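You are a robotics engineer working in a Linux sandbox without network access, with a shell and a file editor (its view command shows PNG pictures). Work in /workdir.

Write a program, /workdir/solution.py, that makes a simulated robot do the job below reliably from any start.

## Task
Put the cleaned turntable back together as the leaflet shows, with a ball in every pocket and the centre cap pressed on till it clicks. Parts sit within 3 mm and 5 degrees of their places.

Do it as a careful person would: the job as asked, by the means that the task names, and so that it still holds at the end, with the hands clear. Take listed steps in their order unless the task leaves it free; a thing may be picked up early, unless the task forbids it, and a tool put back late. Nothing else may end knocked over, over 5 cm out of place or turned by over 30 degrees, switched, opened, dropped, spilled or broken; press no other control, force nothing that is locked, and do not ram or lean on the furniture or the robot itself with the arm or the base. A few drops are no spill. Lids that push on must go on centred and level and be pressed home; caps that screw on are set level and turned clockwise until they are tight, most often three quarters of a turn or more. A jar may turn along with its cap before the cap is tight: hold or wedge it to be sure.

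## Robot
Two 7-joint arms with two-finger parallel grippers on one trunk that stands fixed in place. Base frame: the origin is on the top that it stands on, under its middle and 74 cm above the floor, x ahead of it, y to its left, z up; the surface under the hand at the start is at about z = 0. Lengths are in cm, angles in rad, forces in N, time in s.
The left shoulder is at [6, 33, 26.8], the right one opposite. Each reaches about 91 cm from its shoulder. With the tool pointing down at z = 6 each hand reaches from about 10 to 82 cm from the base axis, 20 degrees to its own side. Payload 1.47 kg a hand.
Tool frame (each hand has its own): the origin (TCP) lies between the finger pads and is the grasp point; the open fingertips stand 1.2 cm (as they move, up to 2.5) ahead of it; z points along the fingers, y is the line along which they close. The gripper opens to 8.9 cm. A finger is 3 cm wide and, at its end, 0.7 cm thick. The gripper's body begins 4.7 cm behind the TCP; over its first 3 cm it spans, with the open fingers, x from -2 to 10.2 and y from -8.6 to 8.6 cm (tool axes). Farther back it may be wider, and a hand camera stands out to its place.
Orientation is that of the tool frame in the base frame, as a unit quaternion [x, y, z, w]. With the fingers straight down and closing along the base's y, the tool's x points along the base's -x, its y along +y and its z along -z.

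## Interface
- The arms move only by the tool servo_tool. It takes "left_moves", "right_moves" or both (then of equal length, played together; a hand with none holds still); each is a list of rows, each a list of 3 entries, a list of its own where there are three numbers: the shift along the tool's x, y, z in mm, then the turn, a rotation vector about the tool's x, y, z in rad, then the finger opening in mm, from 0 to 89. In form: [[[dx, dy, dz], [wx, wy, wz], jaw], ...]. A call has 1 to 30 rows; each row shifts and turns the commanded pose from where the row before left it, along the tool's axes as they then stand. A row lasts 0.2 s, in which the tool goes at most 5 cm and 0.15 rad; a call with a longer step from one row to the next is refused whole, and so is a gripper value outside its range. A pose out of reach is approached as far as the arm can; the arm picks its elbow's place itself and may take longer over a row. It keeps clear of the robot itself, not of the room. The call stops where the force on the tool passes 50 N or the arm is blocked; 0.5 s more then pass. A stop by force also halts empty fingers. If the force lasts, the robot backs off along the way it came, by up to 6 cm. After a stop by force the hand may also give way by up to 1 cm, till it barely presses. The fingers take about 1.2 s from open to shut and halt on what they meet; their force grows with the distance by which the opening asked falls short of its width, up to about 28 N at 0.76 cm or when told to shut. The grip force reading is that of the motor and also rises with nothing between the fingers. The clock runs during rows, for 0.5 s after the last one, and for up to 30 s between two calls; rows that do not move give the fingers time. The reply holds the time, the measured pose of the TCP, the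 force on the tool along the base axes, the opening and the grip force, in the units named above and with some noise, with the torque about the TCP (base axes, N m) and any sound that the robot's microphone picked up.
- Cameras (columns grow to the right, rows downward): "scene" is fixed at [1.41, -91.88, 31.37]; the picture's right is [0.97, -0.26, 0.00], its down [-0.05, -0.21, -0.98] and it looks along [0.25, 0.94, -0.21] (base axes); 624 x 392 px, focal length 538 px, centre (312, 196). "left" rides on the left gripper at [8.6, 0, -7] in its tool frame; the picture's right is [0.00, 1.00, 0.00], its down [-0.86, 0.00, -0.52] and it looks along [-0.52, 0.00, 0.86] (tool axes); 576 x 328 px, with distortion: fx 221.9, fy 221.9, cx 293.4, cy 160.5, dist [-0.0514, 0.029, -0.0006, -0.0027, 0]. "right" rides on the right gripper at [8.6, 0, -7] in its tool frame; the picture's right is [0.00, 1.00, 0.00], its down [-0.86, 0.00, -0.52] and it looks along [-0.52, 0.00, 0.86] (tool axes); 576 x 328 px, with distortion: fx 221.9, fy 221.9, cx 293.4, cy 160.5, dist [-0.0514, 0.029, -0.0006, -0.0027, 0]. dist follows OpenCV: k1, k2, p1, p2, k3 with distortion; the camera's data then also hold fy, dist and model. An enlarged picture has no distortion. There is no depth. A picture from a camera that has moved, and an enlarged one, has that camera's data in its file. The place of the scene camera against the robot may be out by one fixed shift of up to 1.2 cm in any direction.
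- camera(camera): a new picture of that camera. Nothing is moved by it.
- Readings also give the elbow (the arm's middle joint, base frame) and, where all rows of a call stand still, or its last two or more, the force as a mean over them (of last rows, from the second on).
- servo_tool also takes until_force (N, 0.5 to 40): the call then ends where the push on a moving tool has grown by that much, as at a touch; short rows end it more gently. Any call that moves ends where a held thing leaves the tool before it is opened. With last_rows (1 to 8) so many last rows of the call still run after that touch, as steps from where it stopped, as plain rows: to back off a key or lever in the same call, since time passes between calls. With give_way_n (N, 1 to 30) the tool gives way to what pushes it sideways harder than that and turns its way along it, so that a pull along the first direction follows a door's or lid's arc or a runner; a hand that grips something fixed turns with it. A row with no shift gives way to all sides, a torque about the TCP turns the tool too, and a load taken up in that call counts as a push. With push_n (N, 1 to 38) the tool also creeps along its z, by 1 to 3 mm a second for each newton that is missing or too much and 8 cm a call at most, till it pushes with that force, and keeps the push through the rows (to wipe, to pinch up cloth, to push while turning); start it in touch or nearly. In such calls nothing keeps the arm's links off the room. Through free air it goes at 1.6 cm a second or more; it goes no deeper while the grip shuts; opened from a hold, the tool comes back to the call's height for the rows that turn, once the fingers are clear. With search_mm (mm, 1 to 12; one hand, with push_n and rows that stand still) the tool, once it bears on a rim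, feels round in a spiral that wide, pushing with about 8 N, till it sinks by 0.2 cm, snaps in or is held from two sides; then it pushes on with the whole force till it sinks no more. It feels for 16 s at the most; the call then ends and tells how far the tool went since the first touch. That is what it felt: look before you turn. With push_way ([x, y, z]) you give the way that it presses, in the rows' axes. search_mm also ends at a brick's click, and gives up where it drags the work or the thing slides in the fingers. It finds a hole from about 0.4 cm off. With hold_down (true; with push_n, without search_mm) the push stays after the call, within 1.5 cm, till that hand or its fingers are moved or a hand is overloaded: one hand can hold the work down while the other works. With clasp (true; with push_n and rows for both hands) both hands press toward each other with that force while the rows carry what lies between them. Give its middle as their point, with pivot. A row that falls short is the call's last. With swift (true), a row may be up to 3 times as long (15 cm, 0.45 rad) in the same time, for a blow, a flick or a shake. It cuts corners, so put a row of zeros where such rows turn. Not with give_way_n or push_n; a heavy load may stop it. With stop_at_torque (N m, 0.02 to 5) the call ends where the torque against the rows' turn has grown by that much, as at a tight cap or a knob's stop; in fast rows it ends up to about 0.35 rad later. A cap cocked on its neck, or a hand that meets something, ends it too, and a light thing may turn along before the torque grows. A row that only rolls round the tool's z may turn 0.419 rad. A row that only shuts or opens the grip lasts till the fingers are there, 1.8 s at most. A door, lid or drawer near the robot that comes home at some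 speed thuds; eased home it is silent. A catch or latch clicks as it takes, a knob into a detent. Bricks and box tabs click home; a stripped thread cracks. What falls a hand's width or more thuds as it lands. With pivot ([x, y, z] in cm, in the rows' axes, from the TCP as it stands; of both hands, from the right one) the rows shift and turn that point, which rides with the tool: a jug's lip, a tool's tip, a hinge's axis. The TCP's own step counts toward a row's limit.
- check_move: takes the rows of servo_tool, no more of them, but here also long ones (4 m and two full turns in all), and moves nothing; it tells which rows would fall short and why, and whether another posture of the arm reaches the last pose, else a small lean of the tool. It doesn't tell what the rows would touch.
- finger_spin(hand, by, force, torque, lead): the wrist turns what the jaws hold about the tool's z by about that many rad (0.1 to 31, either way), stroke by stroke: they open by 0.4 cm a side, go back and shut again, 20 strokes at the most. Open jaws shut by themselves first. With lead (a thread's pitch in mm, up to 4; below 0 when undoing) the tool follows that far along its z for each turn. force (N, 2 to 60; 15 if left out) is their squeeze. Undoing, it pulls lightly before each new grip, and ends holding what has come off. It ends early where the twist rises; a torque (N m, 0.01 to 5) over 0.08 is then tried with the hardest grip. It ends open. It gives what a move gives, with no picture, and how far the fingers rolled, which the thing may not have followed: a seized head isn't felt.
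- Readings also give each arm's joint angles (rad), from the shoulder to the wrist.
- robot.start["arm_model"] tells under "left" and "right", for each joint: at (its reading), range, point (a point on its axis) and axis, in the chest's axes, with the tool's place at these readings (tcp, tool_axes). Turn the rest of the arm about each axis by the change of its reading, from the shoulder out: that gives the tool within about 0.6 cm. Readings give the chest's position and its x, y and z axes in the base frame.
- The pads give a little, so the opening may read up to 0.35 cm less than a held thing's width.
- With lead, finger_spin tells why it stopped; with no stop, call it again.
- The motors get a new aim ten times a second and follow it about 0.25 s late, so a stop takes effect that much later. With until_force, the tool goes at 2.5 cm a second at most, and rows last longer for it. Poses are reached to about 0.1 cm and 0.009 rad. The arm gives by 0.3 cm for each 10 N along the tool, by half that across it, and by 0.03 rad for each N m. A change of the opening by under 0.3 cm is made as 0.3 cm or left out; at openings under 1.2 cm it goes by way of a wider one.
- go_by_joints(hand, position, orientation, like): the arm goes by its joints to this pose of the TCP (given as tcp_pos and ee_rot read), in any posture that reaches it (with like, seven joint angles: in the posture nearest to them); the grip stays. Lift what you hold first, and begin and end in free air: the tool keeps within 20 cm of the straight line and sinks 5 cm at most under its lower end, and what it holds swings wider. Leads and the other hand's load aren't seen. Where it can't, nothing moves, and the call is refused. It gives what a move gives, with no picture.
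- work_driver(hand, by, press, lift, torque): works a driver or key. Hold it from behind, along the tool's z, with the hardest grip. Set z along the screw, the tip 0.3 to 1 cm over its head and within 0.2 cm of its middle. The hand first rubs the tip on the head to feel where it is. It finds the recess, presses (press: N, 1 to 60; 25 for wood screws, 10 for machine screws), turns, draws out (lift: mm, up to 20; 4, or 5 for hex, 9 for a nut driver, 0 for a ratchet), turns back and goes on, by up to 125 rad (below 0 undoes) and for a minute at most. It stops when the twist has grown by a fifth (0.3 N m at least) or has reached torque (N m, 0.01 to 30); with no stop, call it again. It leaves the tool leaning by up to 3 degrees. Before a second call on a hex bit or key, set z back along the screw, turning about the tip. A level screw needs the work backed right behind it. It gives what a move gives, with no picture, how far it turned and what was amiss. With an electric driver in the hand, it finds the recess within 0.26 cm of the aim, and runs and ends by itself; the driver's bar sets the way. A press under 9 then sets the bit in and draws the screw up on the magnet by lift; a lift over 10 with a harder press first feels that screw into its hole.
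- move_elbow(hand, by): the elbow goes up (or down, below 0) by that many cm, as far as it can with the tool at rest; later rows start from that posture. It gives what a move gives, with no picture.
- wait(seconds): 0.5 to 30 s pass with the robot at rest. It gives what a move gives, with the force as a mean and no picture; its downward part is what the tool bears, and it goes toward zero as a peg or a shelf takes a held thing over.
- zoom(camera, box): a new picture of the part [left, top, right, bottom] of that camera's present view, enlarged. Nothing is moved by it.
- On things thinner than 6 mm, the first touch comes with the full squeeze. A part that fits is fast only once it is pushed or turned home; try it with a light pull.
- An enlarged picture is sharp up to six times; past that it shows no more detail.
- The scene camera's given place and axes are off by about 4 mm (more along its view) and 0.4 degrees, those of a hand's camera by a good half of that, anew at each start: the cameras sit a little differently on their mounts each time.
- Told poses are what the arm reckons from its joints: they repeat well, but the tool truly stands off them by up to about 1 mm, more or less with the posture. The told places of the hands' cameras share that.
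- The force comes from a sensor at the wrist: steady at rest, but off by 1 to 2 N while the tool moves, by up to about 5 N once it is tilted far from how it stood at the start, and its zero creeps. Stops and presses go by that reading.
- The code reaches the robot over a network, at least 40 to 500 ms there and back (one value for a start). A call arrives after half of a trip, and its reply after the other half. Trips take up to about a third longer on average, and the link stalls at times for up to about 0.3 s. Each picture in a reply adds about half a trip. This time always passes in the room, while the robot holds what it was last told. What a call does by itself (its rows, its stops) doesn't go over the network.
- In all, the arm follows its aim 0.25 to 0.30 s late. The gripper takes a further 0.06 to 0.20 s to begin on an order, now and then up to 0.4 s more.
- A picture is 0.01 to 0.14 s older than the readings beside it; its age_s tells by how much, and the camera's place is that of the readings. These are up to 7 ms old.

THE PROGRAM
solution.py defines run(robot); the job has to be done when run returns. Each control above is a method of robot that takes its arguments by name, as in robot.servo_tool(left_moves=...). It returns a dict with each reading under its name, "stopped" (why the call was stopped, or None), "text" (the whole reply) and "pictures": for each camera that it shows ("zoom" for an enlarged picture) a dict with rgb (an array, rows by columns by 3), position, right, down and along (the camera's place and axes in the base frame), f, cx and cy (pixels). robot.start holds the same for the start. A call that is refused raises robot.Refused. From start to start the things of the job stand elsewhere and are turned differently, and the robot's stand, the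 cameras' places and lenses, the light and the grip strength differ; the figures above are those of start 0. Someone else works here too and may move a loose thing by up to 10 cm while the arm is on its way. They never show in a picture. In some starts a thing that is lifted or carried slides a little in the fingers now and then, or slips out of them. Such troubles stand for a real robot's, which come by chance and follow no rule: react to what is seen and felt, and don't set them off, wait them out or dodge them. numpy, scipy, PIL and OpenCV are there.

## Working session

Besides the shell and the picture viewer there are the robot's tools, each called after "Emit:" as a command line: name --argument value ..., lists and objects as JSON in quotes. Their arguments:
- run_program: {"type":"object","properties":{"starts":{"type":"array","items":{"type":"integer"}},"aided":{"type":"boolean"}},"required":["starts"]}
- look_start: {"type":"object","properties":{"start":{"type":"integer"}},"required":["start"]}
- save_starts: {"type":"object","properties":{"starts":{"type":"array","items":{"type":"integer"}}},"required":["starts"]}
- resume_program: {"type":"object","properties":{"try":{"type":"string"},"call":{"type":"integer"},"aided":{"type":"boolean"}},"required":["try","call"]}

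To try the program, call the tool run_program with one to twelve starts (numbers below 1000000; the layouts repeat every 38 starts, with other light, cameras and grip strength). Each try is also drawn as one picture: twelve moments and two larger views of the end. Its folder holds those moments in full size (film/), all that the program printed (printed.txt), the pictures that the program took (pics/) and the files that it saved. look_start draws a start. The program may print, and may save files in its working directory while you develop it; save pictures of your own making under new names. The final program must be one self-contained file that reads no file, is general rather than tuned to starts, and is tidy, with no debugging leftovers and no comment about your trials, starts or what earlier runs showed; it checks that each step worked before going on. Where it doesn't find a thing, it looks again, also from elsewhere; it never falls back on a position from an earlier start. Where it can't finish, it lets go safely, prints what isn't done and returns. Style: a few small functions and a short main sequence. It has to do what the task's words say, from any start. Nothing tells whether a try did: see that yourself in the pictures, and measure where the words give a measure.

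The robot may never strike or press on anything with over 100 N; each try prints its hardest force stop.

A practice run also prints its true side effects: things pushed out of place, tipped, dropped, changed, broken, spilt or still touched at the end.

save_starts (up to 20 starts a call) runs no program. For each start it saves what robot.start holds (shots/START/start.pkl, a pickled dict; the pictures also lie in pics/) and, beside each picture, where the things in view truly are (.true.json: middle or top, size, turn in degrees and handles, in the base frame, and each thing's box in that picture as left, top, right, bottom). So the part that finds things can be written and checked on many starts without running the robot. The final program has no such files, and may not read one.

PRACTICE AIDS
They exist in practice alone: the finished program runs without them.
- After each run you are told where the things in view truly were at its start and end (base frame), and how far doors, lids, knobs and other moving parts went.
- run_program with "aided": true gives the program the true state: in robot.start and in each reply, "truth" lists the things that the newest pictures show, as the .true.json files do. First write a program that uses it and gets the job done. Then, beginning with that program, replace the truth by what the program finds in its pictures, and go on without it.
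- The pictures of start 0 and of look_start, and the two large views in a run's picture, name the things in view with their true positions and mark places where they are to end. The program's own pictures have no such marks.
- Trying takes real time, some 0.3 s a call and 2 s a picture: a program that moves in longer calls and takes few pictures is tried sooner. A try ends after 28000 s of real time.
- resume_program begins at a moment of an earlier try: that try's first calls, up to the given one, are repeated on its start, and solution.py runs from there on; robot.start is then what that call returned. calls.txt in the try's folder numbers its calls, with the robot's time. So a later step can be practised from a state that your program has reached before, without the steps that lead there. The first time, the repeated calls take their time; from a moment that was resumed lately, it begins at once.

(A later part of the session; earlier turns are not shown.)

```bash
cd /workdir/dev; cat s2.py
```

```text
# ---------------------------------------------------------------------------------- arms

def rows_between(start, poses, jaws, step, turn=0.14):
    """Servo rows from the pose `start` through the poses, while the opening goes through jaws."""
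    rows, (pos, rot) = [], start
    for (next_pos, next_rot), jaw, next_jaw in zip(poses, jaws, jaws[1:]):
        shift, spin = next_pos - pos, turn_of(rot.T @ next_rot)
        count = int(max(np.linalg.norm(shift) / step, np.linalg.norm(spin) / turn)) + 1
        for opening in np.linspace(jaw, next_jaw, count + 1)[1:]:
            rows.append([(rot.T @ shift * 10 / count).tolist(), (spin / count).tolist(), float(opening * 10)])
            rot = rot @ turned(spin / count)
        pos = next_pos
    return rows


class Arm:
    """One arm: pos and rot are its commanded pose, tcp and axes the measured one."""

    def __init__(self, robot, side):
        self.robot, self.side = robot, side
        self.model = {key: np.array(value) for key, value in robot.start["arm_model"][side].items()}
        self.base = self.model["point"][0] * [1, 1, 0]
        self.fix = np.zeros(6)
        self.jaw, self.parked, self.heard = 8.9, False, ""
        self.part, self.offset = None, None  # what it holds, and that part's middle in the tool frame
        self.way_back = None  # the poses by which it took the platter
        self.read(robot.start, trust=1)
        self.first = View(robot.start["pictures"][side], self.fix), self.tcp, self.axes

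    def read(self, reply, trust=0.3):
        self.reply = reply
        self.heard += reply.get("heard") or ""
        self.tcp = np.array(reply[f"{self.side}_tcp_pos"])
        self.axes = Rotation.from_quat(reply[f"{self.side}_ee_rot"]).as_matrix()
        self.angles = np.array(reply[f"{self.side}_joint angles"])
        self.width = reply[f"{self.side}_width"]
        if trust == 1:
            self.pos, self.rot = self.tcp, self.axes
        self.pos = self.pos + trust * (self.tcp - self.pos)
        self.rot = self.rot @ turned(trust * turn_of(self.rot.T @ self.axes))

    def servo(self, rows, **guard):
        return self.robot.servo_tool(**{f"{self.side}_moves": rows}, **guard)

    def follow(self, poses, jaw=None, step=4.5, turn=0.14, **guard):
        """Goes through the poses in free air; tells whether it got there."""
        jaws = np.linspace(self.jaw, self.jaw if jaw is None else jaw, len(poses) + 1)
        rows = rows_between((self.pos, self.rot), poses, jaws, step, turn)
        self.jaw, self.parked = jaws[-1], False
        for first in range(0, len(rows), 30):
            reply = self.servo(rows[first:first + 30], **guard)
            if reply["stopped"]:
                break
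        self.pos, self.rot = poses[-1]
        there = np.linalg.norm(reply[f"{self.side}_tcp_pos"] - self.pos) < 0.6 and not reply["stopped"]
        self.read(reply, trust=0.3 if there else 1)
        return there

    def shift(self, by, **how):
        return self.follow([(self.pos + by, self.rot)], **how)

    def feel(self, by, force, step=0.4):
        """Goes straight on till it is pushed back with that force; returns the way that is left."""
        length = np.linalg.norm(by)
        rows = rows_between((self.pos, self.rot), [(self.pos + by, self.rot)], [self.jaw] * 2,
                            max(step, length / 29))
        self.read(self.servo(rows, until_force=force), trust=0)
        gone = (self.tcp - self.pos) @ by / length
        self.pos = self.pos + by * (gone / length if self.reply["stopped"] else 1)
        return length - gone

    def push(self, force, rock=0.0, **how):
        """Pushes down with that force for some seconds, while the hand rocks round by that angle."""
        lean = np.tile(spokes(8), (3, 1)) * rock * np.hanning(24)[:, None] ** 0.3
        rows = [[[0, 0, 0], turn.tolist(), self.jaw * 10] for turn in np.diff(lean, axis=0)]
        self.read(self.servo(rows, push_n=force, push_way=(-UP @ self.rot).tolist(), **how), trust=1)

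    def tip_height(self):
        return self.tcp[2] + self.axes[2, 2] * tip_reach(self.width)

    def set_jaw(self, opening):
        self.jaw = opening
        self.read(self.servo([[[0, 0, 0], [0, 0, 0], opening * 10]]), trust=0)

    def can_follow(self, poses, slack=0.0):
        """Whether the poses are in reach, also if they lay that much nearer to the robot and to either side."""
        for aside in {slack, -slack}:
            shifted = [(pos + [-slack, aside, 0], rot) for pos, rot in poses]
            rows = rows_between((self.pos, self.rot), shifted, [self.jaw] * (len(poses) + 1), np.inf, np.inf)
            try:
                if "short" in self.robot.check_move(**{f"{self.side}_moves": rows})["text"]:
                    return False
            except self.robot.Refused:
                return False
        return True

    def joints(self, angles):
        """The joints' points and axes, and the tool's pose, at these joint angles."""
        model, pos, rot = self.model, np.array(self.robot.start["chest position"]), np.eye(3)
        points, axes = [], []
        for point, axis, turn in zip(model["point"], model["axis"], angles - model["at"]):
            points.append(pos + rot @ point)
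            axes.append(rot @ axis)
            rot = rot @ turned(turn * axis)
            pos = points[-1] - rot @ point
        return np.array(points), np.array(axes), pos + rot @ model["tcp"], rot @ model["tool_axes"].T

    def rehearse(self, poses):
        """The joint angles and the forearm's points along the poses, as the servo takes the least joint motion."""
        pos, rot, postures, forearm = self.pos, self.rot, [self.angles], []
        for shift, spin, _ in rows_between((pos, rot), poses, [0] * (len(poses) + 1), 3):
            pos, rot = pos + rot @ shift / 10, rot @ turned(spin)
            points, axes, tcp, tool = self.joints(postures[-1])
            rates = np.vstack([np.cross(axes, tcp - points).T / 100, axes.T])
            lag = np.concatenate([(pos - tcp) / 100, turn_of(rot @ tool.T)])
            postures.append(postures[-1] + rates.T @ np.linalg.solve(rates @ rates.T + 1e-4 * np.eye(6), lag))
            forearm.append(np.linspace(points[3], points[5], 6))
        return np.array(postures), np.vstack(forearm)

    def elbow_sags(self):
        return abs(np.sin(self.angles[1]) * np.sin(self.angles[2])) > 0.55

    def bearing(self, pos):
        return np.arctan2(pos[1] - self.base[1], pos[0] - self.base[0])

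    def polar(self, pos, rot):
        """A pose as bearing and distance from the arm's base, height, twist, tilt and roll."""
        yaw, tilt, roll = Rotation.from_matrix(rot @ FLIP).as_euler("ZYX")
        twist = (yaw - self.bearing(pos) + np.pi) % (2 * np.pi) - np.pi
        return np.array([self.bearing(pos), apart(pos, self.base), pos[2], twist, tilt, roll])

    def pose(self, bearing, distance, height, twist, tilt=0.0, roll=0.0):
        return self.base + spokes(1, bearing)[0] * distance + UP * height, facing(bearing + twist, tilt, roll)

    def strain(self, pos, rot):
        """A cost that grows as the wrist comes near either arm's base, goes far out or twists toward its stop."""
        own, other = apart(pos - 27 * rot[:, 2], [self.base, self.base * [1, -1, 0]])
        cramp = max(0, 26 - own) / 3 + max(0, 22 - other) + max(0, own - 58) / 4
        return cramp + (self.polar(pos, rot)[3] / 2.6) ** 4

    def settle_posture(self, pos, rot):
        """Goes by the joints to a pose high over the table, with the elbow straight up."""
        bearing, _, _, twist, _, _ = self.polar(pos, rot)
        sense = np.sign(self.model["axis"][0, 2])
        like = [float(sense * bearing), -0.5, 0, 2.1, 0, 1.5, float(-sense * twist)]
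        self.read(self.robot.go_by_joints(hand=self.side, position=pos.tolist(), like=like,
                                          orientation=Rotation.from_matrix(rot).as_quat().tolist()), trust=1)

    def holds(self):
        return self.part is not None and abs(self.width - self.part.grip + 0.1) < 0.4

    def laden(self):
        """Whether the part is still between the fingers, even if it has shifted there."""
        return self.part is not None and self.width > 0.3

    def load_spot(self):
        return self.tcp + self.axes @ self.offset - UP * self.part.height / 2

    def note_load(self, part, spot):
        self.part, self.offset = part, (spot + UP * part.height / 2 - self.tcp) @ self.axes

    def carrying_to(self, spot, rot):
        """The pose that brings the held part to the spot."""
        return spot + UP * self.part.height / 2 - rot @ self.offset, rot

    def outline(self):
        """Points of the hand and of what it holds, in the tool frame."""
        load = [(self.load_spot() + part_points(self.part) - self.tcp) @ self.axes] if self.part else []
        return np.vstack([hand_points(max(self.width, self.jaw))] + load)

    def look(self, at=None, radius=0.0):
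        """A picture, enlarged round a point if one is given, with the fingers left out."""
        if at is None:
            picture = self.robot.camera(camera=self.side)["pictures"][self.side]
        else:
            first, pos, rot = self.first
            pixels = first.pixels(pos + (at + spokes(16) * radius - self.tcp) @ self.axes @ rot.T)
            size = first.image.shape[1::-1]
            low = np.clip(pixels.min(0), 0, np.subtract(size, 40))
            high = np.clip(pixels.max(0), low + 40, size)
            picture = self.robot.zoom(camera=self.side, box=[int(v) for v in (*low, *high)])["pictures"]["zoom"]
        view = View(picture, self.fix)
        for box in finger_boxes(self.width):
            view.blank(self.tcp + filled(box, np.inf) @ self.axes.T)
        return view

    def locate(self, part, guess, slack):
        """Looks closely for a part that is not in this hand; returns its spot or None."""
        view = self.look(guess + UP * part.rims[0].far, part.radius + slack + 0.5)
        if self.part:
            view.blank(self.load_spot() + part_points(self.part) * [1.05, 1.05, 1])
        return recognise(view, part.rims, guess, slack)


# ---------------------------------------------------------------------------------- the table

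class Bench:
    """What stands where, and how the arms get about between it."""
    LOW, HIGH, STEP = np.array([-10.0, -85.0]), np.array([80.0, 85.0]), 0.5

    def __init__(self, robot):
        self.arms = [Arm(robot, side) for side in ("left", "right")]
        self.grid = mesh(self.LOW, self.HIGH, self.STEP)
        self.clutter = np.zeros(self.grid.shape[:2])
        self.axis = None  # the foot's spot
        self.mounted = [FOOT]
        self.loose = []  # (part, spot), the likeliest first
        self.misses = []  # (part, spot) where a close look did not find it
        self.blocked = []  # gripping poses that led nowhere
        self.pockets = []  # the spots of the empty pockets
        self.views = []  # (arm, view) of the last survey
        self.surveys = 0

    def survey(self):
        """Looks over the whole table, from other places each time, and notes what is where."""
        self.views, self.pockets, shift = [], [], [0, -7, 5, -3][self.surveys % 4]
        self.surveys += 1
        for arm in self.arms:
            self.make_way(arm)
            side = np.sign(arm.base[1])
            for y, yaw in ((45, -1), (45, 1), (12, 1), (12, -1)):
                pos = np.array([36 + shift, side * (y + abs(shift)), 35])
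                self.travel(arm, pos, facing(side * yaw * np.pi / 2), jaw=8.9)
                self.views.append((arm, arm.look()))
        self.note()

    def note(self):
        for arm, view in self.views:
            view.correct(arm.fix)
        views = [view for _, view in self.views]
        grid = mesh(self.LOW, self.HIGH, self.STEP / 2)
        score = likeness(views, FOOT.rims, grid)
        if score.max() > 0.36 and PLATTER not in self.mounted:
            self.axis = grid[np.unravel_index(score.argmax(), score.shape)]
        if self.axis is None:
            return
        free = (apart(grid, self.axis) > 7.5) & (apart(grid, [0, 0, 0]) > 6) & (grid[..., 0] > -4)
        for arm in self.arms:
            free &= apart(grid, arm.base) > 7
        self.loose = []
        self.note_parts(views, (CAGE, PLATTER, RACE), grid, free)
        open_table = free & (apart(grid, self.axis) > max(part.radius for part in self.mounted))
        heights = bulk(views, self.grid) * ndimage.binary_erosion(open_table[::2, ::2], iterations=5, border_value=1)
        heights *= ndimage.binary_opening(heights > 0, np.ones((7, 7)))
        self.clutter = as_wedges(heights, self.STEP)
        free &= np.kron(ndimage.maximum_filter(self.clutter, 3), np.ones((2, 2))) == 0
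        self.note_parts(views, (CAP, BUSH, FALLEN, BALL) if self.lacks(BUSH) else (CAP, BALL), grid, free)

    def note_parts(self, views, parts, grid, free):
        for part in filter(self.lacks, parts):
            vote, least = {BALL: (glint_votes, 0.2), FALLEN: (bar_votes, 0.45)}.get(part, (rim_votes, 0.2))
            score = likeness(views, part.rims, grid, vote)
            for missed, spot in self.misses:
                score[(apart(grid, spot) < 1.5) & (missed is part)] *= 0.6
            for _ in range(self.lacks(part)):
                best = np.unravel_index((score * free).argmax(), free.shape)
                if score[best] > least:
                    self.loose.append((part, grid[best]))
                    free &= apart(grid, grid[best]) > max(part.radius + 0.7, 2.4)

    def lacks(self, part):
        """How many such parts are still to be mounted."""
        return (POCKETS if part is BALL else 1) - self.mounted.count(part)

    def find(self, part):
        """Where such a part was seen on the table, or None."""
        return next((spot for kind, spot in self.loose if kind is part), None)

    def forget(self, spot):
        self.loose = [(part, other) for part, other in self.loose if other is not spot]

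    def heights(self, but=None):
        """A map of how high things stand, without the loose part at the spot `but`."""
        heights = np.where(self.clutter > 0, self.clutter, -9.0)
        discs = [(spot, part.radius, part.height) for part, spot in self.loose if spot is not but]
        discs.append((np.zeros(3), 5.0, 5.0))  # the base of the robot's post
        if self.axis is not None:
            discs += [(self.axis, part.radius, part.seat + part.height) for part in self.mounted[1:]]
            discs += [(self.axis, 7.5, 2.0), (self.axis, 6.0, FOOT.height), (self.axis, 0.6, SPINDLE.height)]
        for spot, radius, height in discs:
            heights[(apart(self.grid, spot) < radius + 0.2) & (heights < height)] = height
        return heights

    def gauge(self, margin, but=None):
        """A function that tells by how much points must rise to clear all things by the margin."""
        size = 2 * round(margin / self.STEP) + 1
        heights = cv2.dilate(self.heights(but), cv2.getStructuringElement(cv2.MORPH_ELLIPSE, (size, size)))

        def rise(points):
            cells = np.clip(np.rint((points[:, :2] - self.LOW) / self.STEP), 0, np.subtract(heights.shape, 1))
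            return (heights[tuple(cells.astype(int).T)] + margin - points[:, 2]).max()

        return rise

    def crowding(self, but=None):
        """A function that gives a cost for how near points come to things."""
        gauges = [(self.gauge(margin, but), weight) for margin, weight in ((0, 8), (0.5, 4), (1, 2), (2.5, 1))]
        return lambda points: sum(weight * np.log1p(max(0, rise(points))) for rise, weight in gauges)

    def failures(self, pos, rot):
        """A cost for the times that a gripping pose like this one has led nowhere."""
        return 9 * sum(apart(pos, at) < 3 and np.linalg.norm(turn_of(rot.T @ was)) < 0.3 for at, was in self.blocked)

    def route(self, arm, start, end, outline):
        """Poses that lead round the arm's base over all things; a load stays as low as it can all along."""
        way = np.linspace(arm.polar(*start), arm.polar(*end), 25) * [1, 1, 0, 1, 1, 1]
        poses, rise = [arm.pose(*stage) for stage in way], self.gauge(1.5 if arm.part else 2.0)
        needs = [max(rise(points), 1.5 - points[:, 2].min()) for points in (pos + outline @ rot.T for pos, rot in poses)]
        heights = ndimage.maximum_filter(needs, 5) if arm.part else np.full(25, max(start[0][2], end[0][2], *needs))
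        return [(pos + UP * height, rot) for (pos, rot), height in zip(poses, heights)][::2 if arm.part else 4] + [end]

    def travel(self, arm, pos, rot, **how):
        return arm.follow(self.route(arm, (arm.pos, arm.rot), (pos, rot), arm.outline()), **how)

    def park(self, arm):
        """Takes an arm out to its side, by a sidestep where it cannot rise, and straightens its posture."""
        if arm.parked:
            return
        goal, outline, rise = arm.pose(np.sign(arm.base[1]) * 1.5, 42, 34, 0.0), arm.outline(), self.gauge(1.0)
        for aside in np.vstack([0 * UP, spokes(8) * 6, spokes(8) * 14]):
            lift = max(0, *(rise(arm.pos + aside * share + outline @ arm.rot.T) for share in (0.3, 0.6, 1)))
            path = [(arm.pos + UP * lift + by, arm.rot) for by in (0, aside)]
            path += self.route(arm, path[-1], goal, outline)
            if arm.can_follow(path) and arm.follow(path):
                if abs(arm.angles[2]) > 0.3:
                    arm.settle_posture(*goal)
                arm.parked = True
                return

    def make_way(self, busy):
        """Parks the other arm."""
        self.park(next(arm for arm in self.arms if arm is not busy))

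    def heard(self, sound):
        return any(sound in arm.heard for arm in self.arms)
```

```bash
cd /workdir/dev; cat s3.py
```

```text
# ---------------------------------------------------------------------------------- getting ready

def get_ready(bench):
    """Brings both arms into a roomy posture, finds the parts and calibrates the hand cameras."""
    for arm in bench.arms:
        arm.shift(UP * (36 - arm.pos[2]))
    for arm in sorted(bench.arms, key=lambda arm: -arm.pos[1] * np.sign(arm.base[1])):
        arm.settle_posture(*arm.pose(np.sign(arm.base[1]) * 0.7, 32, 34, 0.0))
    while bench.axis is None:
        if bench.surveys == 3:
            raise Trouble("the foot is not to be seen")
        bench.survey()
    for arm in bench.arms[::-1]:
        calibrate(bench, arm)
    bench.note()


def calibrate(bench, arm):
    """Finds how the camera sits on the hand from views of the bare foot."""
    bench.make_way(arm)
    views, spots = [], []
    for height, twist, aside in ((25, -1.3, 0), (16, -1.3, 4), (16, 0, 0), (16, 1.3, -4), (25, 1.3, 0)):
        rot = facing(arm.bearing(bench.axis) + twist)
        bench.travel(arm, bench.axis + UP * height + rot[:, 1] * aside, rot)
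        view = arm.look(bench.axis + UP * FOOT.height, 7.5)
        spot = recognise(view, FOOT.rims, bench.axis, 1.5)
        if spot is not None:
            views.append(view)
            spots.append(spot)
    if len(views) < 4:
        raise Trouble("the foot is not clearly seen from close by")
    arm.fix = mount_error(views, spots)


# ---------------------------------------------------------------------------------- taking and leaving

def check_hold(arm):
    if arm.part and not arm.holds():
        raise Trouble(f"the {arm.part.name} has slipped")


def go(arm, poses, **how):
    there = arm.follow(poses, **how)
    check_hold(arm)
    if not there:
        raise Trouble(f"the {arm.side} arm was stopped on its way")


def approach(bench, ways, alone=True, **how):
    """Of the ways (cost, arm, poses), starts the cheapest that is in reach; returns its arm and poses."""
    options = sorted(((cost + extra, slack, arm, poses) for cost, arm, poses in ways
                      for slack, extra in ((0.8, 0), (0, 3))), key=lambda option: option[0])
    for _, slack, arm, poses in (option for option in options if option[0] < options[0][0] + 15):
        if alone and arm.part is None:
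            bench.make_way(arm)
            if arm.elbow_sags():
                bench.park(arm)
        path = bench.route(arm, (arm.pos, arm.rot), poses[0], arm.outline())
        if arm.can_follow(path + poses[1:], slack):
            go(arm, path, **how)
            return arm, poses
    bench.blocked += [(arm.pos, arm.rot) for arm in bench.arms if arm.part]
    raise Trouble("there is no way for a hand to get where it is needed")


def effort(arm, pos, rot):
    """A cost for going to a pose: strain there, twist on the way, and a change of arms."""
    twist = arm.polar(pos, rot)[3] - arm.polar(arm.pos, arm.rot)[3]
    return arm.strain(pos, rot) + abs(twist) / 4 + arm.parked


def grip_point(part, spot, rot):
    """Where the TCP goes to take a part. A tilted hand takes it near the pads' lower corner."""
    lean = rot[2, 0]
    tip = spot + UP * (part.tip + abs(lean) / 4) + rot[:, 0] * np.clip(lean * 4.5, -0.9, 0.9)
    return tip - rot[:, 2] * tip_reach(part.grip)


def hover(bench, part, spot, grips):
    """Brings a hand over the one of the grips (arm, aim, orientation) that keeps best clear of all else."""
    crowding, hand, ways = bench.crowding(but=spot), hand_points(part.grip + 1.4), []
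    for arm, aim, rot in grips:
        pos = grip_point(part, aim, rot)
        cost = crowding(pos + hand @ rot.T) + arm.strain(pos, rot) + 6 * abs(rot[2, 0]) + 0.3 * arm.parked
        ways.append((cost + bench.failures(pos, rot), arm, [(pos + UP * 6, rot), (pos, rot)]))
    return approach(bench, ways, jaw=part.grip + 1.4)


def hover_over(bench, part, spot):
    """Brings the best placed hand over a loose part; returns its arm."""
    choices = itertools.product(bench.arms, TWISTS, (0, 0.2, -0.2, 0.4, -0.4, -0.6, -0.8))
    grips = [(arm, spot, facing(arm.bearing(spot) + twist, tilt)) for arm, twist, tilt in choices]
    return hover(bench, part, spot, grips)[0]


def sighted(bench, part, spot, sight):
    """Passes on what a close look at a loose part has found, and notes it if that was nothing."""
    if sight is None:
        bench.misses.append((part, spot))
        raise Trouble(f"the {part.name} is not where it was seen")
    return sight


def take(bench, arm, part, spot, goal):
    """Goes down to the goal, grips the part and lifts it a little. A disc may lean, and so lie higher."""
    arm.follow([(goal + UP * 5, arm.rot)])
    high = arm.feel(goal - arm.pos, 5)
    leans = part in (CAGE, RACE) and bool(arm.reply["stopped"])
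    if high > (2.5 if leans else 0.3):
        bench.blocked.append((goal, arm.rot))
        raise Trouble(f"the fingers do not get down round the {part.name}")
    arm.set_jaw(0)
    arm.note_load(part, spot + UP * high * leans)
    arm.offset[1] = 0
    if not arm.holds():
        release(arm)
        raise Trouble(f"the fingers did not close on the {part.name}")
    go(arm, [(arm.pos + UP * 1.5, arm.rot)], step=0.8)
    if leans:
        raise Trouble(f"the {part.name} has to be laid flat first")


def pick(bench, part, spot):
    """Takes a part off the table from above; returns the arm that holds it."""
    arm = hover_over(bench, part, spot)
    seen = sighted(bench, part, spot, arm.locate(part, spot, 1.5))
    take(bench, arm, part, seen, grip_point(part, seen, arm.rot))
    bench.forget(spot)
    return arm


def stand_up(bench, spot):
    """Takes the fallen bush near one end with a tilted hand, and sets it down turned by a right angle."""
    view = hover_over(bench, FALLEN, spot).look(spot + UP, 5)
    seen, heading = sighted(bench, FALLEN, spot, fallen_lie(view, spot))
    grips = [(arm, seen + spokes(1, yaw)[0] * 0.9 * np.sign(tilt), facing(yaw, tilt))
             for arm, yaw, tilt in itertools.product(bench.arms, (heading, heading + np.pi), (-0.85, 0.55))]
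    arm, (_, (goal, rot)) = hover(bench, FALLEN, spot, grips)
    take(bench, arm, FALLEN, seen, goal)
    bench.forget(spot)
    arm.part = BUSH
    set_down(bench, arm, pitch=-np.sign(rot[2, 0]) * np.pi / 2)


def spun(arm, spot):
    """The orientations at a spot that differ from the present one only by a turn about the upright."""
    yaw = arm.bearing(arm.pos) + arm.polar(arm.pos, arm.rot)[3]
    return [turned(UP * (arm.bearing(spot) + twist - yaw)) @ arm.rot for twist in TWISTS]


def release(arm):
    """Opens the fingers and draws them back clear of the part."""
    wider, back = (2, 7) if arm.part is PLATTER else (0.8, 1.5)
    arm.set_jaw(max(arm.width, arm.part.grip) + wider)
    arm.part = None
    arm.shift(-arm.rot[:, 2] * back, step=1)


def set_down(bench, arm, pitch=0.0):
    """Stands the held part on a free patch of table, with the hand turned by pitch about its closing line."""
    part, grid = arm.part, bench.grid[::8, ::8]
    room = ndimage.distance_transform_edt(bench.heights() < 0)[::8, ::8] * bench.STEP - part.radius
    handy = (room > 3) & (apart(grid, bench.axis) > 20) & (abs(grid[..., 0] - 33) < 16) & (abs(grid[..., 1]) < 50)
    crowding, outline, ways = bench.crowding(), arm.outline(), []
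    for spot in grid[handy]:
        for rot in spun(arm, spot)[::5] @ turned([0, pitch, 0]):
            pos, _ = arm.carrying_to(spot, rot)
            cost = crowding(pos + outline @ rot.T) + effort(arm, pos, rot) + apart(pos, arm.pos) / 20
            ways.append((cost, arm, [(pos + UP * 2, rot), (pos, rot)]))
    approach(bench, ways, step=2.5)
    arm.feel(-UP * 3, 4, step=0.2)
    bench.loose.insert(0, (part, arm.load_spot() * [1, 1, 0]))
    release(arm)


# ---------------------------------------------------------------------------------- on the foot

def viewpoint(bench, rot, height):
    """The pose from which the camera looks down on the turntable."""
    return bench.axis + UP * height - rot[:, 0] * [4, 4, 0], rot


def level_ways(bench, arms, poses_for):
    """Ways for a level hand over the turntable; poses_for gives their poses from the orientation."""
    ways = []
    for arm, twist in itertools.product(arms, TWISTS):
        poses = poses_for(facing(arm.bearing(bench.axis) + twist))
        ways.append((effort(arm, *poses[-1]), arm, poses))
    return ways


def inspect(bench):
    """Brings an empty hand's camera over the turntable; returns its arm."""
    return approach(bench, level_ways(bench, bench.arms, lambda rot: [viewpoint(bench, rot, 18)]), jaw=7)[0]


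def find_axis(bench, arm):
    """Measures anew where the turntable stands, by the part of it that shows best."""
    part = {BUSH: FOOT, BALL: CAGE, RACE: SPINDLE}.get(bench.mounted[-1], bench.mounted[-1])
    spot = arm.locate(part, bench.axis + UP * part.seat, 1.2)
    if spot is None:
        raise Trouble("the turntable is not where it was seen")
    bench.axis = spot * [1, 1, 0]


def slide_on(bench, arm):
    """Lets the held part down the axis, feeling round for the way in if it is stopped too soon."""
    part = arm.part
    enough, goal = WAY_DOWN[part]
    arm.follow([arm.carrying_to(bench.axis + UP * height, arm.rot) for height in (arm.load_spot()[2], 12)], step=1)
    arm.feel(UP * (goal - 0.1 - arm.load_spot()[2]), 5, step=0.15)
    check_hold(arm)
    if arm.load_spot()[2] > enough:
        arm.push(9, search_mm=5)
        check_hold(arm)
        if arm.load_spot()[2] > enough and "sank" not in (arm.reply["stopped"] or ""):
            arm.shift(UP * 2, step=1)
            raise Trouble(f"the {part.name} does not go on")


def put_on(bench, part, spot):
    """Fetches a part and slides it onto the spindle."""
    arm = pick(bench, part, spot)
    ways = []
    for rot in spun(arm, bench.axis):
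        poses = [arm.carrying_to(place, rot) for place in (viewpoint(bench, rot, 12.8)[0], bench.axis + UP * part.seat)]
        ways.append((effort(arm, *poses[-1]), arm, poses))
    approach(bench, ways, step=2.5)
    find_axis(bench, arm)
    slide_on(bench, arm)
    release(arm)


def press_home(bench, part):
    """Presses on a part with the fingertips, as hard as is needed, till it is felt to be home."""
    home, jaw = part.seat + part.face, 0 if part is CAP else 3.9

    def poses_for(rot):
        return [(bench.axis + UP * (height + tip_reach(jaw)), rot) for height in (13, home)]

    arm, _ = approach(bench, level_ways(bench, bench.arms, poses_for), jaw=jaw)
    arm.set_jaw(jaw)
    arm.feel(UP * (home - 0.1 - arm.tip_height()), 4, step=0.3)
    force, rock = 8, 0.0
    for _ in range(14):
        before = arm.tip_height()
        arm.push(force, rock, **({"pivot": [0, 0, 2.4]} if rock else {"give_way_n": 2}))
        error = arm.tip_height() - home
        if error < -0.25 or error < 0.18 and (part is not CAP or bench.heard("snap")):
            break
        if before - arm.tip_height() < 0.3:
            force, rock = min(38, force + 6), 0.05 * (force == 38 and not rock)
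    arm.shift(UP * 2, jaw=jaw + 0.8, step=1)
    if abs(error) > 0.25:
        raise Trouble(f"the {part.name} is not felt at its seat")


def count_balls(bench):
    """Looks which of the cage's pockets are still empty."""
    arm = inspect(bench)
    find_axis(bench, arm)
    middle = bench.axis + UP * CAGE.seat
    view = arm.look(middle, 6)
    way = spokes(160)
    yellow = view.sample(view.image @ YELLOW, (middle + way * POCKET_CIRCLE + UP * 0.3)[None])[0]
    wave = (way[:, 0] + 1j * way[:, 1]) ** POCKETS
    phase = np.angle(np.nansum((np.nanmean(yellow) - yellow) * wave)) / POCKETS
    bench.pockets = [spot for spot in middle + spokes(POCKETS, phase) * POCKET_CIRCLE if not has_ball(view, spot)]
    bench.mounted = [FOOT, BUSH, CAGE] + [BALL] * (POCKETS - len(bench.pockets))


def put_ball(bench, _, spot):
    """Fetches a ball and lets it down into an empty pocket, with the fingers clear of its neighbours."""
    arm = pick(bench, BALL, spot)
    ways = []
    for pocket, flip, tilt in itertools.product(bench.pockets, (0, np.pi), (0, 0.2, -0.2)):
        rot = facing(np.arctan2(*(pocket - bench.axis)[1::-1]) + flip, tilt)
        poses = [arm.carrying_to(pocket + UP * height, rot) for height in (2.5, 0.3 + abs(tilt))]
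        ways.append((effort(arm, *poses[1]) + 8 * abs(tilt) + apart(pocket, spot) / 8, arm, poses))
    _, (_, (pos, _)) = approach(bench, ways, step=2.5)
    left = arm.feel(pos - arm.pos, 4, step=0.2)
    check_hold(arm)
    if left > 0.4:
        raise Trouble("the ball does not go into its pocket")
    release(arm)


# ---------------------------------------------------------------------------------- the platter

def rim_grip(spot, heading, side, tipped, dip, width, depth):
    """The pose with the lower finger that far under the rim of the platter, tipped on its hub."""
    ahead = spokes(1, heading)[0]
    rot = facing(heading - side * np.pi / 2, 0, side * (np.pi / 2 - dip))
    rim = spot + ahead * (3.5 - 13.5 * np.cos(tipped) + 2 * np.sin(tipped))
    rim = rim + UP * (13.5 * np.sin(tipped) + 2 * np.cos(tipped) - 0.1)
    normal = ahead * np.sin(dip) + UP * np.cos(dip)
    return rim + rot[:, 2] * (depth - tip_reach(width)) + normal * width / 2, rot


def rim_poses(spot, heading, side):
    """Over the rim, before it, under it, with the rim raised, and with the platter lifted level."""
    under, rot = rim_grip(spot, heading, side, 0, 0.385, 8.9, 2.1)
    before = under - spokes(1, heading)[0] * 3
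    raised = rim_grip(spot, heading, side, 0.26, 0.26, 1.6, 3.5)
    level = rim_grip(spot + UP * 6.5, heading, side, 0, 0, 1.0, 3.5)
    return [(before + UP * 5, rot), (before, rot), (under, rot), raised, level]


def carry_poses(bench, spot, heading, side, swing):
    """The platter's way from over its spot to over the spindle: low at first, swinging round evenly."""
    length = apart(spot, bench.axis)
    shares = np.linspace(0, 1, 9)[1:]
    heights = np.interp((1 - shares) * length, [19, 27], [12.5, 6.5])
    return [rim_grip(spot + (bench.axis - spot) * share + UP * height, heading + swing * share, side, 0, 0, 1.0, 3.5)
            for share, height in zip(shares, heights)]


def posture_cost(bench, arm, poses):
    """A cost for a way on which the forearm comes near things, or a joint near its stop or has to race."""
    postures, forearm = arm.rehearse(bench.route(arm, (arm.pos, arm.rot), poses[0], arm.outline()) + poses[1:])
    low, high = arm.model["range"].T
    spare = np.minimum(postures - low, high - postures).min()
    near = max(bench.gauge(7.5)(forearm), 10 - forearm[:, 2].min())
    return 5 * max(0, near) + 40 * max(0, 0.3 - spare) + 20 * max(0, abs(np.diff(postures, axis=0)).max() - 0.22)


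def rim_ways(bench, arm, spot, seen):
    """Ways to come at the platter's rim, each with the way on from there to its seat."""
    crowding, hand, ways = bench.crowding(but=spot), hand_points(8.9), []
    for side, heading in itertools.product((1, -1), np.arange(24) * np.pi / 12):
        poses = rim_poses(seen, heading, side)
        cost = sum(crowding(pos + hand @ rot.T) for pos, rot in poses[1:3])
        cost += arm.strain(*poses[2]) + bench.failures(*poses[2])
        pos, rot = poses[-1]
        laden = np.vstack([hand_points(1.0), (seen + UP * 6.5 + part_points(PLATTER) - pos) @ rot])
        for swing in np.linspace(-2, 2, 9):
            carry = carry_poses(bench, seen, heading, side, swing)
            seated = carry[-1][0] - UP * 4.6, carry[-1][1]
            worst = max(crowding(pos + laden @ rot.T) + arm.strain(pos, rot) for pos, rot in carry[1::2])
            ways.append((cost + worst + abs(swing) / 3, poses + carry + [seated]))
    for cost, poses in sorted(ways, key=lambda way: way[0])[:90]:
        yield cost + posture_cost(bench, arm, poses), arm, poses


def pick_platter(bench, arm, spot):
    """Slides a finger under the platter's rim and pinches it; returns the poses that lead to the spindle."""
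    ways = []
    for twist in TWISTS:
        rot = facing(arm.bearing(spot) + twist)
        pose = spot + UP * 22 + rot[:, 0] * 2, rot
        ways.append((effort(arm, *pose), arm, [pose]))
    approach(bench, ways, alone=False, jaw=8.9)
    seen = sighted(bench, PLATTER, spot, arm.locate(PLATTER, spot, 1.5))
    _, poses = approach(bench, rim_ways(bench, arm, spot, seen), alone=False)
    over, before, under, raised, level, *carry = arm.way_back = poses[:-1]
    for start, (pos, _) in ((over, before), (before, under)):
        if arm.feel(pos - arm.pos, 6) > 0.4:
            arm.follow([start], step=1)
            bench.blocked.append(under)
            raise Trouble("the finger met something on its way under the platter")
    arm.follow([raised], jaw=1.6, step=0.3, turn=0.01)
    arm.set_jaw(0)
    arm.part, arm.offset = PLATTER, (seen + UP * 8 - level[0]) @ level[1]
    check_hold(arm)
    bench.forget(spot)
    go(arm, [level], step=0.6, turn=0.04)
    return carry


def put_back_platter(_, arm):
    """Takes the platter back by the way it came."""
    over, before, under, raised, *carry = arm.way_back
    nearest = np.argmin([np.linalg.norm(pos - arm.pos) for pos, _ in carry])
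    if arm.follow(carry[nearest::-1], step=2, turn=0.08):
        arm.follow([raised], step=0.4, turn=0.03)
        arm.part = None
        arm.set_jaw(1.6)
        arm.follow([under], jaw=8.9, step=0.3, turn=0.01)
        arm.follow([before, over], step=1)


def put_platter(bench, _, spot):
    """The hand on the platter's side brings it by its rim, while the other one watches from above."""
    arm, watcher = bench.arms[::1 if spot[1] > bench.axis[1] else -1]
    approach(bench, level_ways(bench, [watcher], lambda rot: [(bench.axis + UP * 29 - rot[:, 0], rot)]), jaw=8.9)
    find_axis(bench, watcher)
    for pose in pick_platter(bench, arm, spot):
        go(arm, [pose], step=0.5, turn=0.03, until_force=6)
    seen = watcher.locate(PLATTER, arm.load_spot(), 2)
    if seen is None:
        raise Trouble("the platter is not seen over the spindle")
    arm.note_load(PLATTER, seen)
    slide_on(bench, arm)
    release(arm)


# ---------------------------------------------------------------------------------- the job

def check_seat(bench, part):
    """Makes sure that the part is home, and notes it as mounted."""
    if part is BALL:
        before = bench.lacks(BALL)
        count_balls(bench)
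        if 0 < before <= bench.lacks(BALL):
            raise Trouble("no more pockets are filled than before")
        return
    if part in (BUSH, CAP):
        mark = SPINDLE if part is BUSH else CAP
        if inspect(bench).locate(mark, bench.axis + UP * mark.seat, 0.8) is None:
            raise Trouble(f"the {part.name} is not seen on the spindle")
    if part is not BUSH:
        press_home(bench, part)
    if part is CAP and not bench.heard("snap"):
        raise Trouble("the cap did not click")
    bench.mounted.append(part)


def mount(bench, part):
    """Mounts one such part. One that is not on the table may have got onto the turntable already."""
    cap = bench.find(CAP)
    if part is PLATTER and cap is not None and apart(cap, bench.axis) < PLATTER.radius + 5:
        set_down(bench, pick(bench, CAP, cap))
    if part is BUSH and bench.find(FALLEN) is not None:
        stand_up(bench, bench.find(FALLEN))
    if part is BALL and not bench.pockets:
        count_balls(bench)
    spot = bench.find(part)
    if spot is not None and bench.lacks(part):
        {BALL: put_ball, PLATTER: put_platter}.get(part, put_on)(bench, part, spot)
    check_seat(bench, part)


def let_go(bench):
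    """Puts down what the hands hold and parks them."""
    for arm in sorted(bench.arms, key=Arm.laden):
        if arm.laden():
            with contextlib.suppress(Trouble):
                (put_back_platter if arm.part is PLATTER else set_down)(bench, arm)
        if arm.laden():
            arm.feel(-UP * arm.load_spot()[2], 4)
        if arm.part:
            release(arm)
        bench.park(arm)


def persist(bench, step, *args):
    """Tries a step till it works; after a trouble it frees the hands and looks over the table anew."""
    for tries_left in range(7, -1, -1):
        try:
            return step(bench, *args)
        except Trouble as trouble:
            if not tries_left:
                raise
            print(f"Once more, as {trouble}.")
        let_go(bench)
        bench.survey()


def run(robot):
    warnings.simplefilter("ignore", RuntimeWarning)
    bench = Bench(robot)
    try:
        get_ready(bench)
        for part in ORDER:
            while bench.lacks(part):
                persist(bench, mount, part)
        print("The turntable is together, and its cap has clicked.")
    except (Trouble, robot.Refused) as trouble:
        print(f"Stopped, as {trouble}. Not mounted:", ", ".join(part.name for part in ORDER if bench.lacks(part)))
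    let_go(bench)
```

```bash
cd /workdir/dev; cat hooks.py; echo ------; cat x.py; echo -----; cat res.py | head -60; echo ----; cat mkres.py; echo ----; cat sumlog.py ctx.py ed.py
```

```text
# ======================= development hooks (not part of the final program) =======================
import pickle, sys, traceback, time as _time
np.set_printoptions(precision=2, suppress=True, linewidth=200)
_log = open("log.txt", "w", buffering=1)
_NAME = {FALLEN:'brass bush',FOOT:'turntable foot',BUSH:'brass bush',CAGE:'ball cage',BALL:'steel ball',RACE:'top race',PLATTER:'turntable platter',CAP:'centre cap'}
_S = dict(n=0, truth=None, pic=0, last=None, t=0, all={})
_KNOWN = {'stopped','text','time_s','pictures','truth','chest position','chest axes'}
def L(*a): print(*a, file=_log)
def _who():
    f = sys._getframe(2); out = []
    while f and f.f_code.co_name not in ('run', '_run'):
        out.append(f.f_code.co_name); f = f.f_back
    return '<'.join(n for n in out if n not in ('servo', 'call', '<lambda>', 'persist', 'locate', 'look', 'follow'))[:60]
class _Proxy:
    def __init__(s, r): s._r = r; s.start = r.start; s.Refused = r.Refused
    def __getattr__(s, name):
        def call(**k):
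            _S['n'] += 1
            try: r = getattr(s._r, name)(**k)
            except s.Refused as e: L(_S['n'], name, 'REFUSED', e, _who()); raise
            if r.get('truth'): _S['truth'] = r['truth']
            if name == 'camera':
                if _S['n'] - _S.get('lastcam', 0) > 8: _S['all'] = {}
                _S['lastcam'] = _S['n']
                for t in r.get('truth') or []:
                    _S.setdefault('full', {})[t['name'] + (str(t['centre']) if 'ball' in t['name'][-4:] else '')] = t
                    if t['name'] in _NAME.values(): _S['all'][t['name'].split()[-1] + str(tuple(t['centre']))] = t['tilt']
            if name in ('camera', 'zoom'):
                _S['pic'] += 1; p = list(r['pictures'].values())[0]; _S['last'] = (p, k['camera'])
                L(_S['n'], name, k['camera'], 'pic', _S['pic'], _who())
                for a in _S.get('arms', []):
                    if a.part and r.get('truth'):
                        T = [t for t in r['truth'] if t['name'] == _NAME[a.part]]
                        if T:
                            c = a.load_spot() + UP * a.part.height / 2; t = min(T, key=lambda t: np.linalg.norm(t['centre'] - c))
                            L('   HELD', a.part.name, 'true-est in tool axes', (t['centre'] - c) @ a.axes, 'tilt', t['tilt'], 'lean', round(a.axes[2, 0], 2))
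            elif name == 'check_move':
                if 'short' in r['text']: L(_S['n'], 'check', r['text'][0], r['text'][r['text'].find('(row'):][:60])
            else:
                h = k.get('hand') or ('left' if 'left_moves' in k else 'right'); _S['t'] = r['time_s']; _S['state'] = {a: b for a, b in r.items() if a not in ('pictures', 'truth')}
                extra = {a: b for a, b in r.items() if a not in _KNOWN and not a.startswith(('left', 'right', 'stop'))}
                L(_S['n'], f"t={r['time_s']}", h[0], r[h+'_tcp_pos'], 'F', r[h+'_wrist_force'], 'w', r[h+'_width'], 'g', r[h+'_grip_force'], _who(),
                  *(['M', r[h+'_moment'], 'q', r[h+'_joint angles']] if '_platter' in _who() else []), (r['stopped'] or '').replace('the force on the tool changed by as much as was asked','TOUCH').split('; the commanded')[0], extra or '')
            return r
        return call
def _true(part, spot):
    T = [t for t in (_S['truth'] or []) if t['name'] == _NAME.get(part, 'turntable foot')]
    if not T: return ''
    t = min(T, key=lambda t: apart(np.array(t['centre']), spot))
    return f"TRUE d={(np.array(t['centre']) - spot)[:2]} z={t['foot_top_z'][0]} tilt={t['tilt']}"
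def _keep(view, tag, **more):
    p, h = _S['last']; name = f"v{_S['pic']:03d}_{tag}"
    pickle.dump(dict({a: b for a, b in p.items() if a != 'rgb'}, jpg=cv2.imencode('.png', p['rgb'])[1], origin=view.origin, axes=view.axes, blank=np.packbits(np.isnan(view.image[..., 0])), truth=_S['truth'], state=_S.get('state'), hand=h, **more), open(name + '.pkl', 'wb'))
    return name
_recognise, _fit_rim = recognise, fit_rim
def fit_rim(view, rim, spot):
    _S['fit'] = _fit_rim(view, rim, spot); return _S['fit']
_likeness = likeness
def likeness(views, part, grid, *a):
    _S['score'] = _likeness(views, part, grid, *a); return _S['score']
def recognise(view, rims, guess, slack):
    out = _recognise(view, rims, guess, slack); spot, radius, share = _S['fit']
    part = next(p for p in (FOOT, BUSH, CAGE, BALL, RACE, PLATTER, CAP, SPINDLE) if any(rims[0] is r for r in p.rims))
    name = _keep(view, part.name.split()[-1], guess=guess, slack=slack, part=part.name)
    L('   SEE' if out is not None else '   MISS', part.name, spot, 'off', (spot - guess)[:2], f"dr={radius - rims[0].radius:.3f} q={share:.2f} s={_S['score'].max():.2f}", _true(part, spot), 'z0', round(guess[2], 2))
    im = _S['last'][0]['rgb'][..., ::-1].copy(); im[np.isnan(view.image[..., 0])] //= 2
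    for u in view.pixels(spot + spokes(40) * radius + UP * rims[0].far): cv2.circle(im, tuple(int(v) for v in u), 1, (0, 255, 0) if out is not None else (0, 0, 255), -1)
    cv2.imwrite(name + '.jpg', im)
    return out
_fallen_lie = fallen_lie
def fallen_lie(view, guess):
    out = _fallen_lie(view, guess); name = _keep(view, 'fallen', guess=guess); cv2.imwrite(name + '.jpg', _S['last'][0]['rgb'][..., ::-1])
    L('   LIE', out and (out[0], np.degrees(out[1])), _true(BUSH, out[0] if out else guess), [t['yaw'] for t in _S['truth'] or [] if t['name'] == 'brass bush'])
    return out
_has_ball = has_ball
def has_ball(view, spot):
    if _S.get('kept') != _S['pic']:
        _S['kept'] = _S['pic']; _S['spots'] = []; cv2.imwrite(f"v{_S['pic']:03d}_pockets.jpg", _S['last'][0]['rgb'][..., ::-1])
    out = _has_ball(view, spot); _S['spots'].append((spot, out))
    if len(_S['spots']) == 8: _keep(view, 'pockets', spots=_S['spots']); L('   POCKETS', ''.join('o' if b else '.' for _, b in _S['spots']))
    return out
_note = Bench.note
def _note2(s):
    _S['arms'] = s.arms; _note(s); pickle.dump([dict(told=v.told, origin=v.origin, axes=v.axes, focal=v.focal, middle=v.middle, lens=v.lens, png=cv2.imencode('.png', np.nan_to_num(np.exp(v.image) - 7.5).astype(np.uint8))[1], blank=np.packbits(np.isnan(v.image[..., 0]))) for _, v in s.views], open(f'survey{s.surveys}.pkl', 'wb')); L('   SURVEY', s.axis, [(p.name.split()[-1], tuple(map(float, v[:2]))) for p, v in s.loose])
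    if s.surveys > 1: L('   TRUTH', sorted(_S['all'].items()))
    cv2.imwrite(f"map{s.surveys}.jpg", cv2.applyColorMap((np.maximum(s.heights(), -2) * 8 + 16).astype(np.uint8), cv2.COLORMAP_JET)[::-1, ::-1])
Bench.note = _note2
_mount_error = mount_error
def mount_error(*a):
    x = _mount_error(*a); L('   FIX', x[:3], np.degrees(x[3:])); return x
_approach = approach
def approach(bench, ways, **k):
    ways = list(ways); arm, poses = _approach(bench, ways, **k)
    L('   WAY', arm.side, 'cost', round(next(c for c, _, p in ways if p is poses), 1), 'best', round(min(w[0] for w in ways), 1), 'polar', arm.polar(*poses[-1])[3:], sys._getframe(1).f_code.co_name)
    return arm, poses
_print = print
def print(*a, **k):
    if 'file' not in k: _print('   PRINT', *a, file=_log)
    _print(*a, **k)
_run = run
def run(robot):
    try: _run(_Proxy(robot))
    except BaseException: L(traceback.format_exc()); print(traceback.format_exc()[-200:])
    L('END', _S['t'], 'calls', _S['n'], 'pics', _S['pic'])
------

def _run(robot):
    bench = _resume(robot)
    try:
        get_ready(bench)
        for part in (BUSH, CAGE):
            while bench.lacks(part):
                persist(bench, mount, part)
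    except Trouble as e: print('Stopped', e)
    let_go(bench)
-----

def _resume(robot):
    warnings.simplefilter("ignore", RuntimeWarning)
    start = dict(robot.wait(seconds=0.5)); start['arm_model'] = robot.start.get('arm_model') or {'left': {'at': [0.73618, -0.24609, -0.07261, 1.97711, -0.0171, 1.40918, -2.47139], 'range': [[-3.05433, 3.05433], [-2.02458, 2.05949], [-3.05433, 3.05433], [-0.05236, 3.15905], [-3.05433, 3.05433], [-1.65806, 3.10669], [-3.05433, 3.05433]], 'point': [[6.0, 33.0, 0.0], [6.0, 33.0, 0.0], [0.71, 37.79, 28.42], [4.73, 34.67, 29.7], [32.32, 13.05, 31.86], [32.32, 13.05, 31.86], [38.29, 8.33, 22.17]], 'axis': [[0.0, 0.0, -1.0], [0.6714, 0.7411, 0.0], [0.1806, -0.1636, -0.9699], [0.6175, 0.7864, -0.0177], [-0.7746, 0.6118, 0.1601], [0.6198, 0.7848, -0.0007], [-0.0002, 0.0011, 1.0]], 'slides': [False, False, False, False, False, False, False], 'tcp': [38.29, 8.31, 7.19], 'tool_axes': [[-1.0, -0.0018, -0.0002], [-0.0018, 1.0, -0.0011], [0.0002, -0.0011, -1.0]]}, 'right': {'at': [1.03585, -0.74386, -0.40247, 2.20854, -0.26896, 1.63328, -2.4274], 'range': [[-3.05433, 3.05433], [-2.02458, 2.05949], [-3.05433, 3.05433], [-0.05236, 3.15905], [-3.05433, 3.05433], [-1.65806, 3.10669], [-3.05433, 3.05433]], 'point': [[6.0, -33.0, 0.0], [6.0, -33.0, 0.0], [-4.11, -50.07, 21.57], [-0.53, -48.06, 24.84], [26.28, -27.5, 34.43], [26.28, -27.5, 34.43], [32.01, -22.52, 24.73]], 'axis': [[0.0, 0.0, 1.0], [-0.8603, 0.5098, 0.0], [-0.3452, -0.5825, 0.7359], [-0.6446, 0.717, 0.2652], [0.7536, 0.6544, 0.0623], [-0.6557, 0.755, 0.0], [0.0, 0.0, -1.0]], 'slides': [False, False, False, False, False, False, False], 'tcp': [32.01, -22.52, 9.75], 'tool_axes': [[-1.0, -0.0009, 0.0], [-0.0009, 1.0, 0.0], [0.0, 0.0, -1.0]]}}
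    start.setdefault('chest position', [0, 0, 26.8])
    start['pictures'] = {side: robot.camera(camera=side)['pictures'][side] for side in ('left', 'right')}
    robot.start = start
    bench = Bench(robot); _S['arms'] = bench.arms
    for arm in bench.arms: arm.jaw = min(8.9, arm.width)
    return bench
----
import pickle,sys,numpy as np
st=pickle.load(open(f'/workdir/shots/{int(sys.argv[1])%38}/start.pkl','rb'))
m={s:{k:np.array(v).tolist() for k,v in d.items()} for s,d in st['arm_model'].items()}
open('res.py','w').write(f'''
def _resume(robot):
    warnings.simplefilter("ignore", RuntimeWarning)
    start = dict(robot.wait(seconds=0.5)); start['arm_model'] = robot.start.get('arm_model') or {m!r}
    start.setdefault('chest position', [0, 0, 26.8])
    start['pictures'] = {{side: robot.camera(camera=side)['pictures'][side] for side in ('left', 'right')}}
    robot.start = start
    bench = Bench(robot); _S['arms'] = bench.arms
    for arm in bench.arms: arm.jaw = min(8.9, arm.width)
    return bench
''')
----
import sys,glob,re,numpy as np
for d in sorted(sum((glob.glob(f'/workdir/runs/{a}*/log.txt') for a in sys.argv[1:]),[]), key=lambda d:(d.split('/')[3][:3],int(d.split('start')[1].split('/')[0]))):
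    Ls=open(d).read().split('\n'); out=[]; press={}
    for i,l in enumerate(Ls):
        m=re.match(r'\s+HELD (.*) true-est in tool axes \[(.*)\] tilt (\d+)',l)
        if m:
            v=np.array(m[2].split(),float)
            if abs(v).max()>0.35 and m[1]!='platter' or (m[1]!='ball' and int(m[3])>2): out.append(f'SLID {m[1]} {v} t{m[3]}')
            if m[1]=='platter': out.append(f'pl{v.round(1)}')
        if 'leant' in l: out.append(f"{l.split()[0]}:"+re.search(r"'(the [^']*leant[^']*)'",l)[1])
        if 'left the tool' in l or 'passed its limit' in l or 'blocked' in l or 'thud' in l: out.append(l.split()[0]+':'+l[l.index('stopped') if 'stopped' in l else -30:][:70])
        if 'PRINT Once' in l or 'PRINT Stopped' in l or 'Error' in l: out.append(f"L{i+1}:"+l.strip()[19:60])
        m=re.match(r'\s+WAY (\w+) cost (\S+) best (\S+) polar (.*) (\w+)$',l)
        if m and (float(m[2])-float(m[3])>3.5 or float(m[2])>9 and m[5]!='put_ball'): out.append(f'L{i+1}:{m[5][:8]} {m[2]}/{m[3]}')
        if 'MISS' in l: out.append(f'L{i+1}:MISS '+l.split()[1])
        if 'push<slide_on' in l: out.append('search@'+re.search(r'\[.*?, .*?, (.*?)\]',l)[1]+('' if 'sank' in l else '!'))
        m=re.search(r'F \[.*?, .*?, (.*?)\].*push<press_home',l)
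        if m:
            if 'push<' not in Ls[i-1]: k=len(press); press[k]=[]
            press[k].append(float(m[1]))
    n=sum(' check ' in l for l in Ls)
    print(d.split('/')[3], Ls[-2][:24], f'chk{n}', 'press',[(len(p),round(max(p))) for p in press.values()], '|', '; '.join(out))
import sys,re
d,b,a=sys.argv[1],int(sys.argv[2]),int(sys.argv[3]); which=int(sys.argv[4]) if len(sys.argv)>4 else 0
L=open(f'/workdir/runs/{d}/log.txt').read().split('\n')
i=[i for i,l in enumerate(L) if 'PRINT' in l][which]
for l in L[i-b:i+a+1]:
    l=re.sub(r' q \[.*?\]','',l); l=re.sub(r'(<\w+)+',lambda m:'<'.join(m[0].split('<')[:3]).replace('approach<approach','approach'),l); print(l[:200])
for l in L[i:]:
    if 'TRUTH' in l: print(re.sub(r"\('ball\([^)]*, 6\.\d\)', \d+\), ",'',l)[:500]); break
def sub(path, old, new, count=1):
    s = open(path).read()
    assert old in s, (path, old[:60])
    open(path, 'w').write(s.replace(old, new, count))
def between(path, start, end, new):
    s = open(path).read(); a = s.index(start); b = s.index(end, a)
    open(path, 'w').write(s[:a] + new + s[b:])
```

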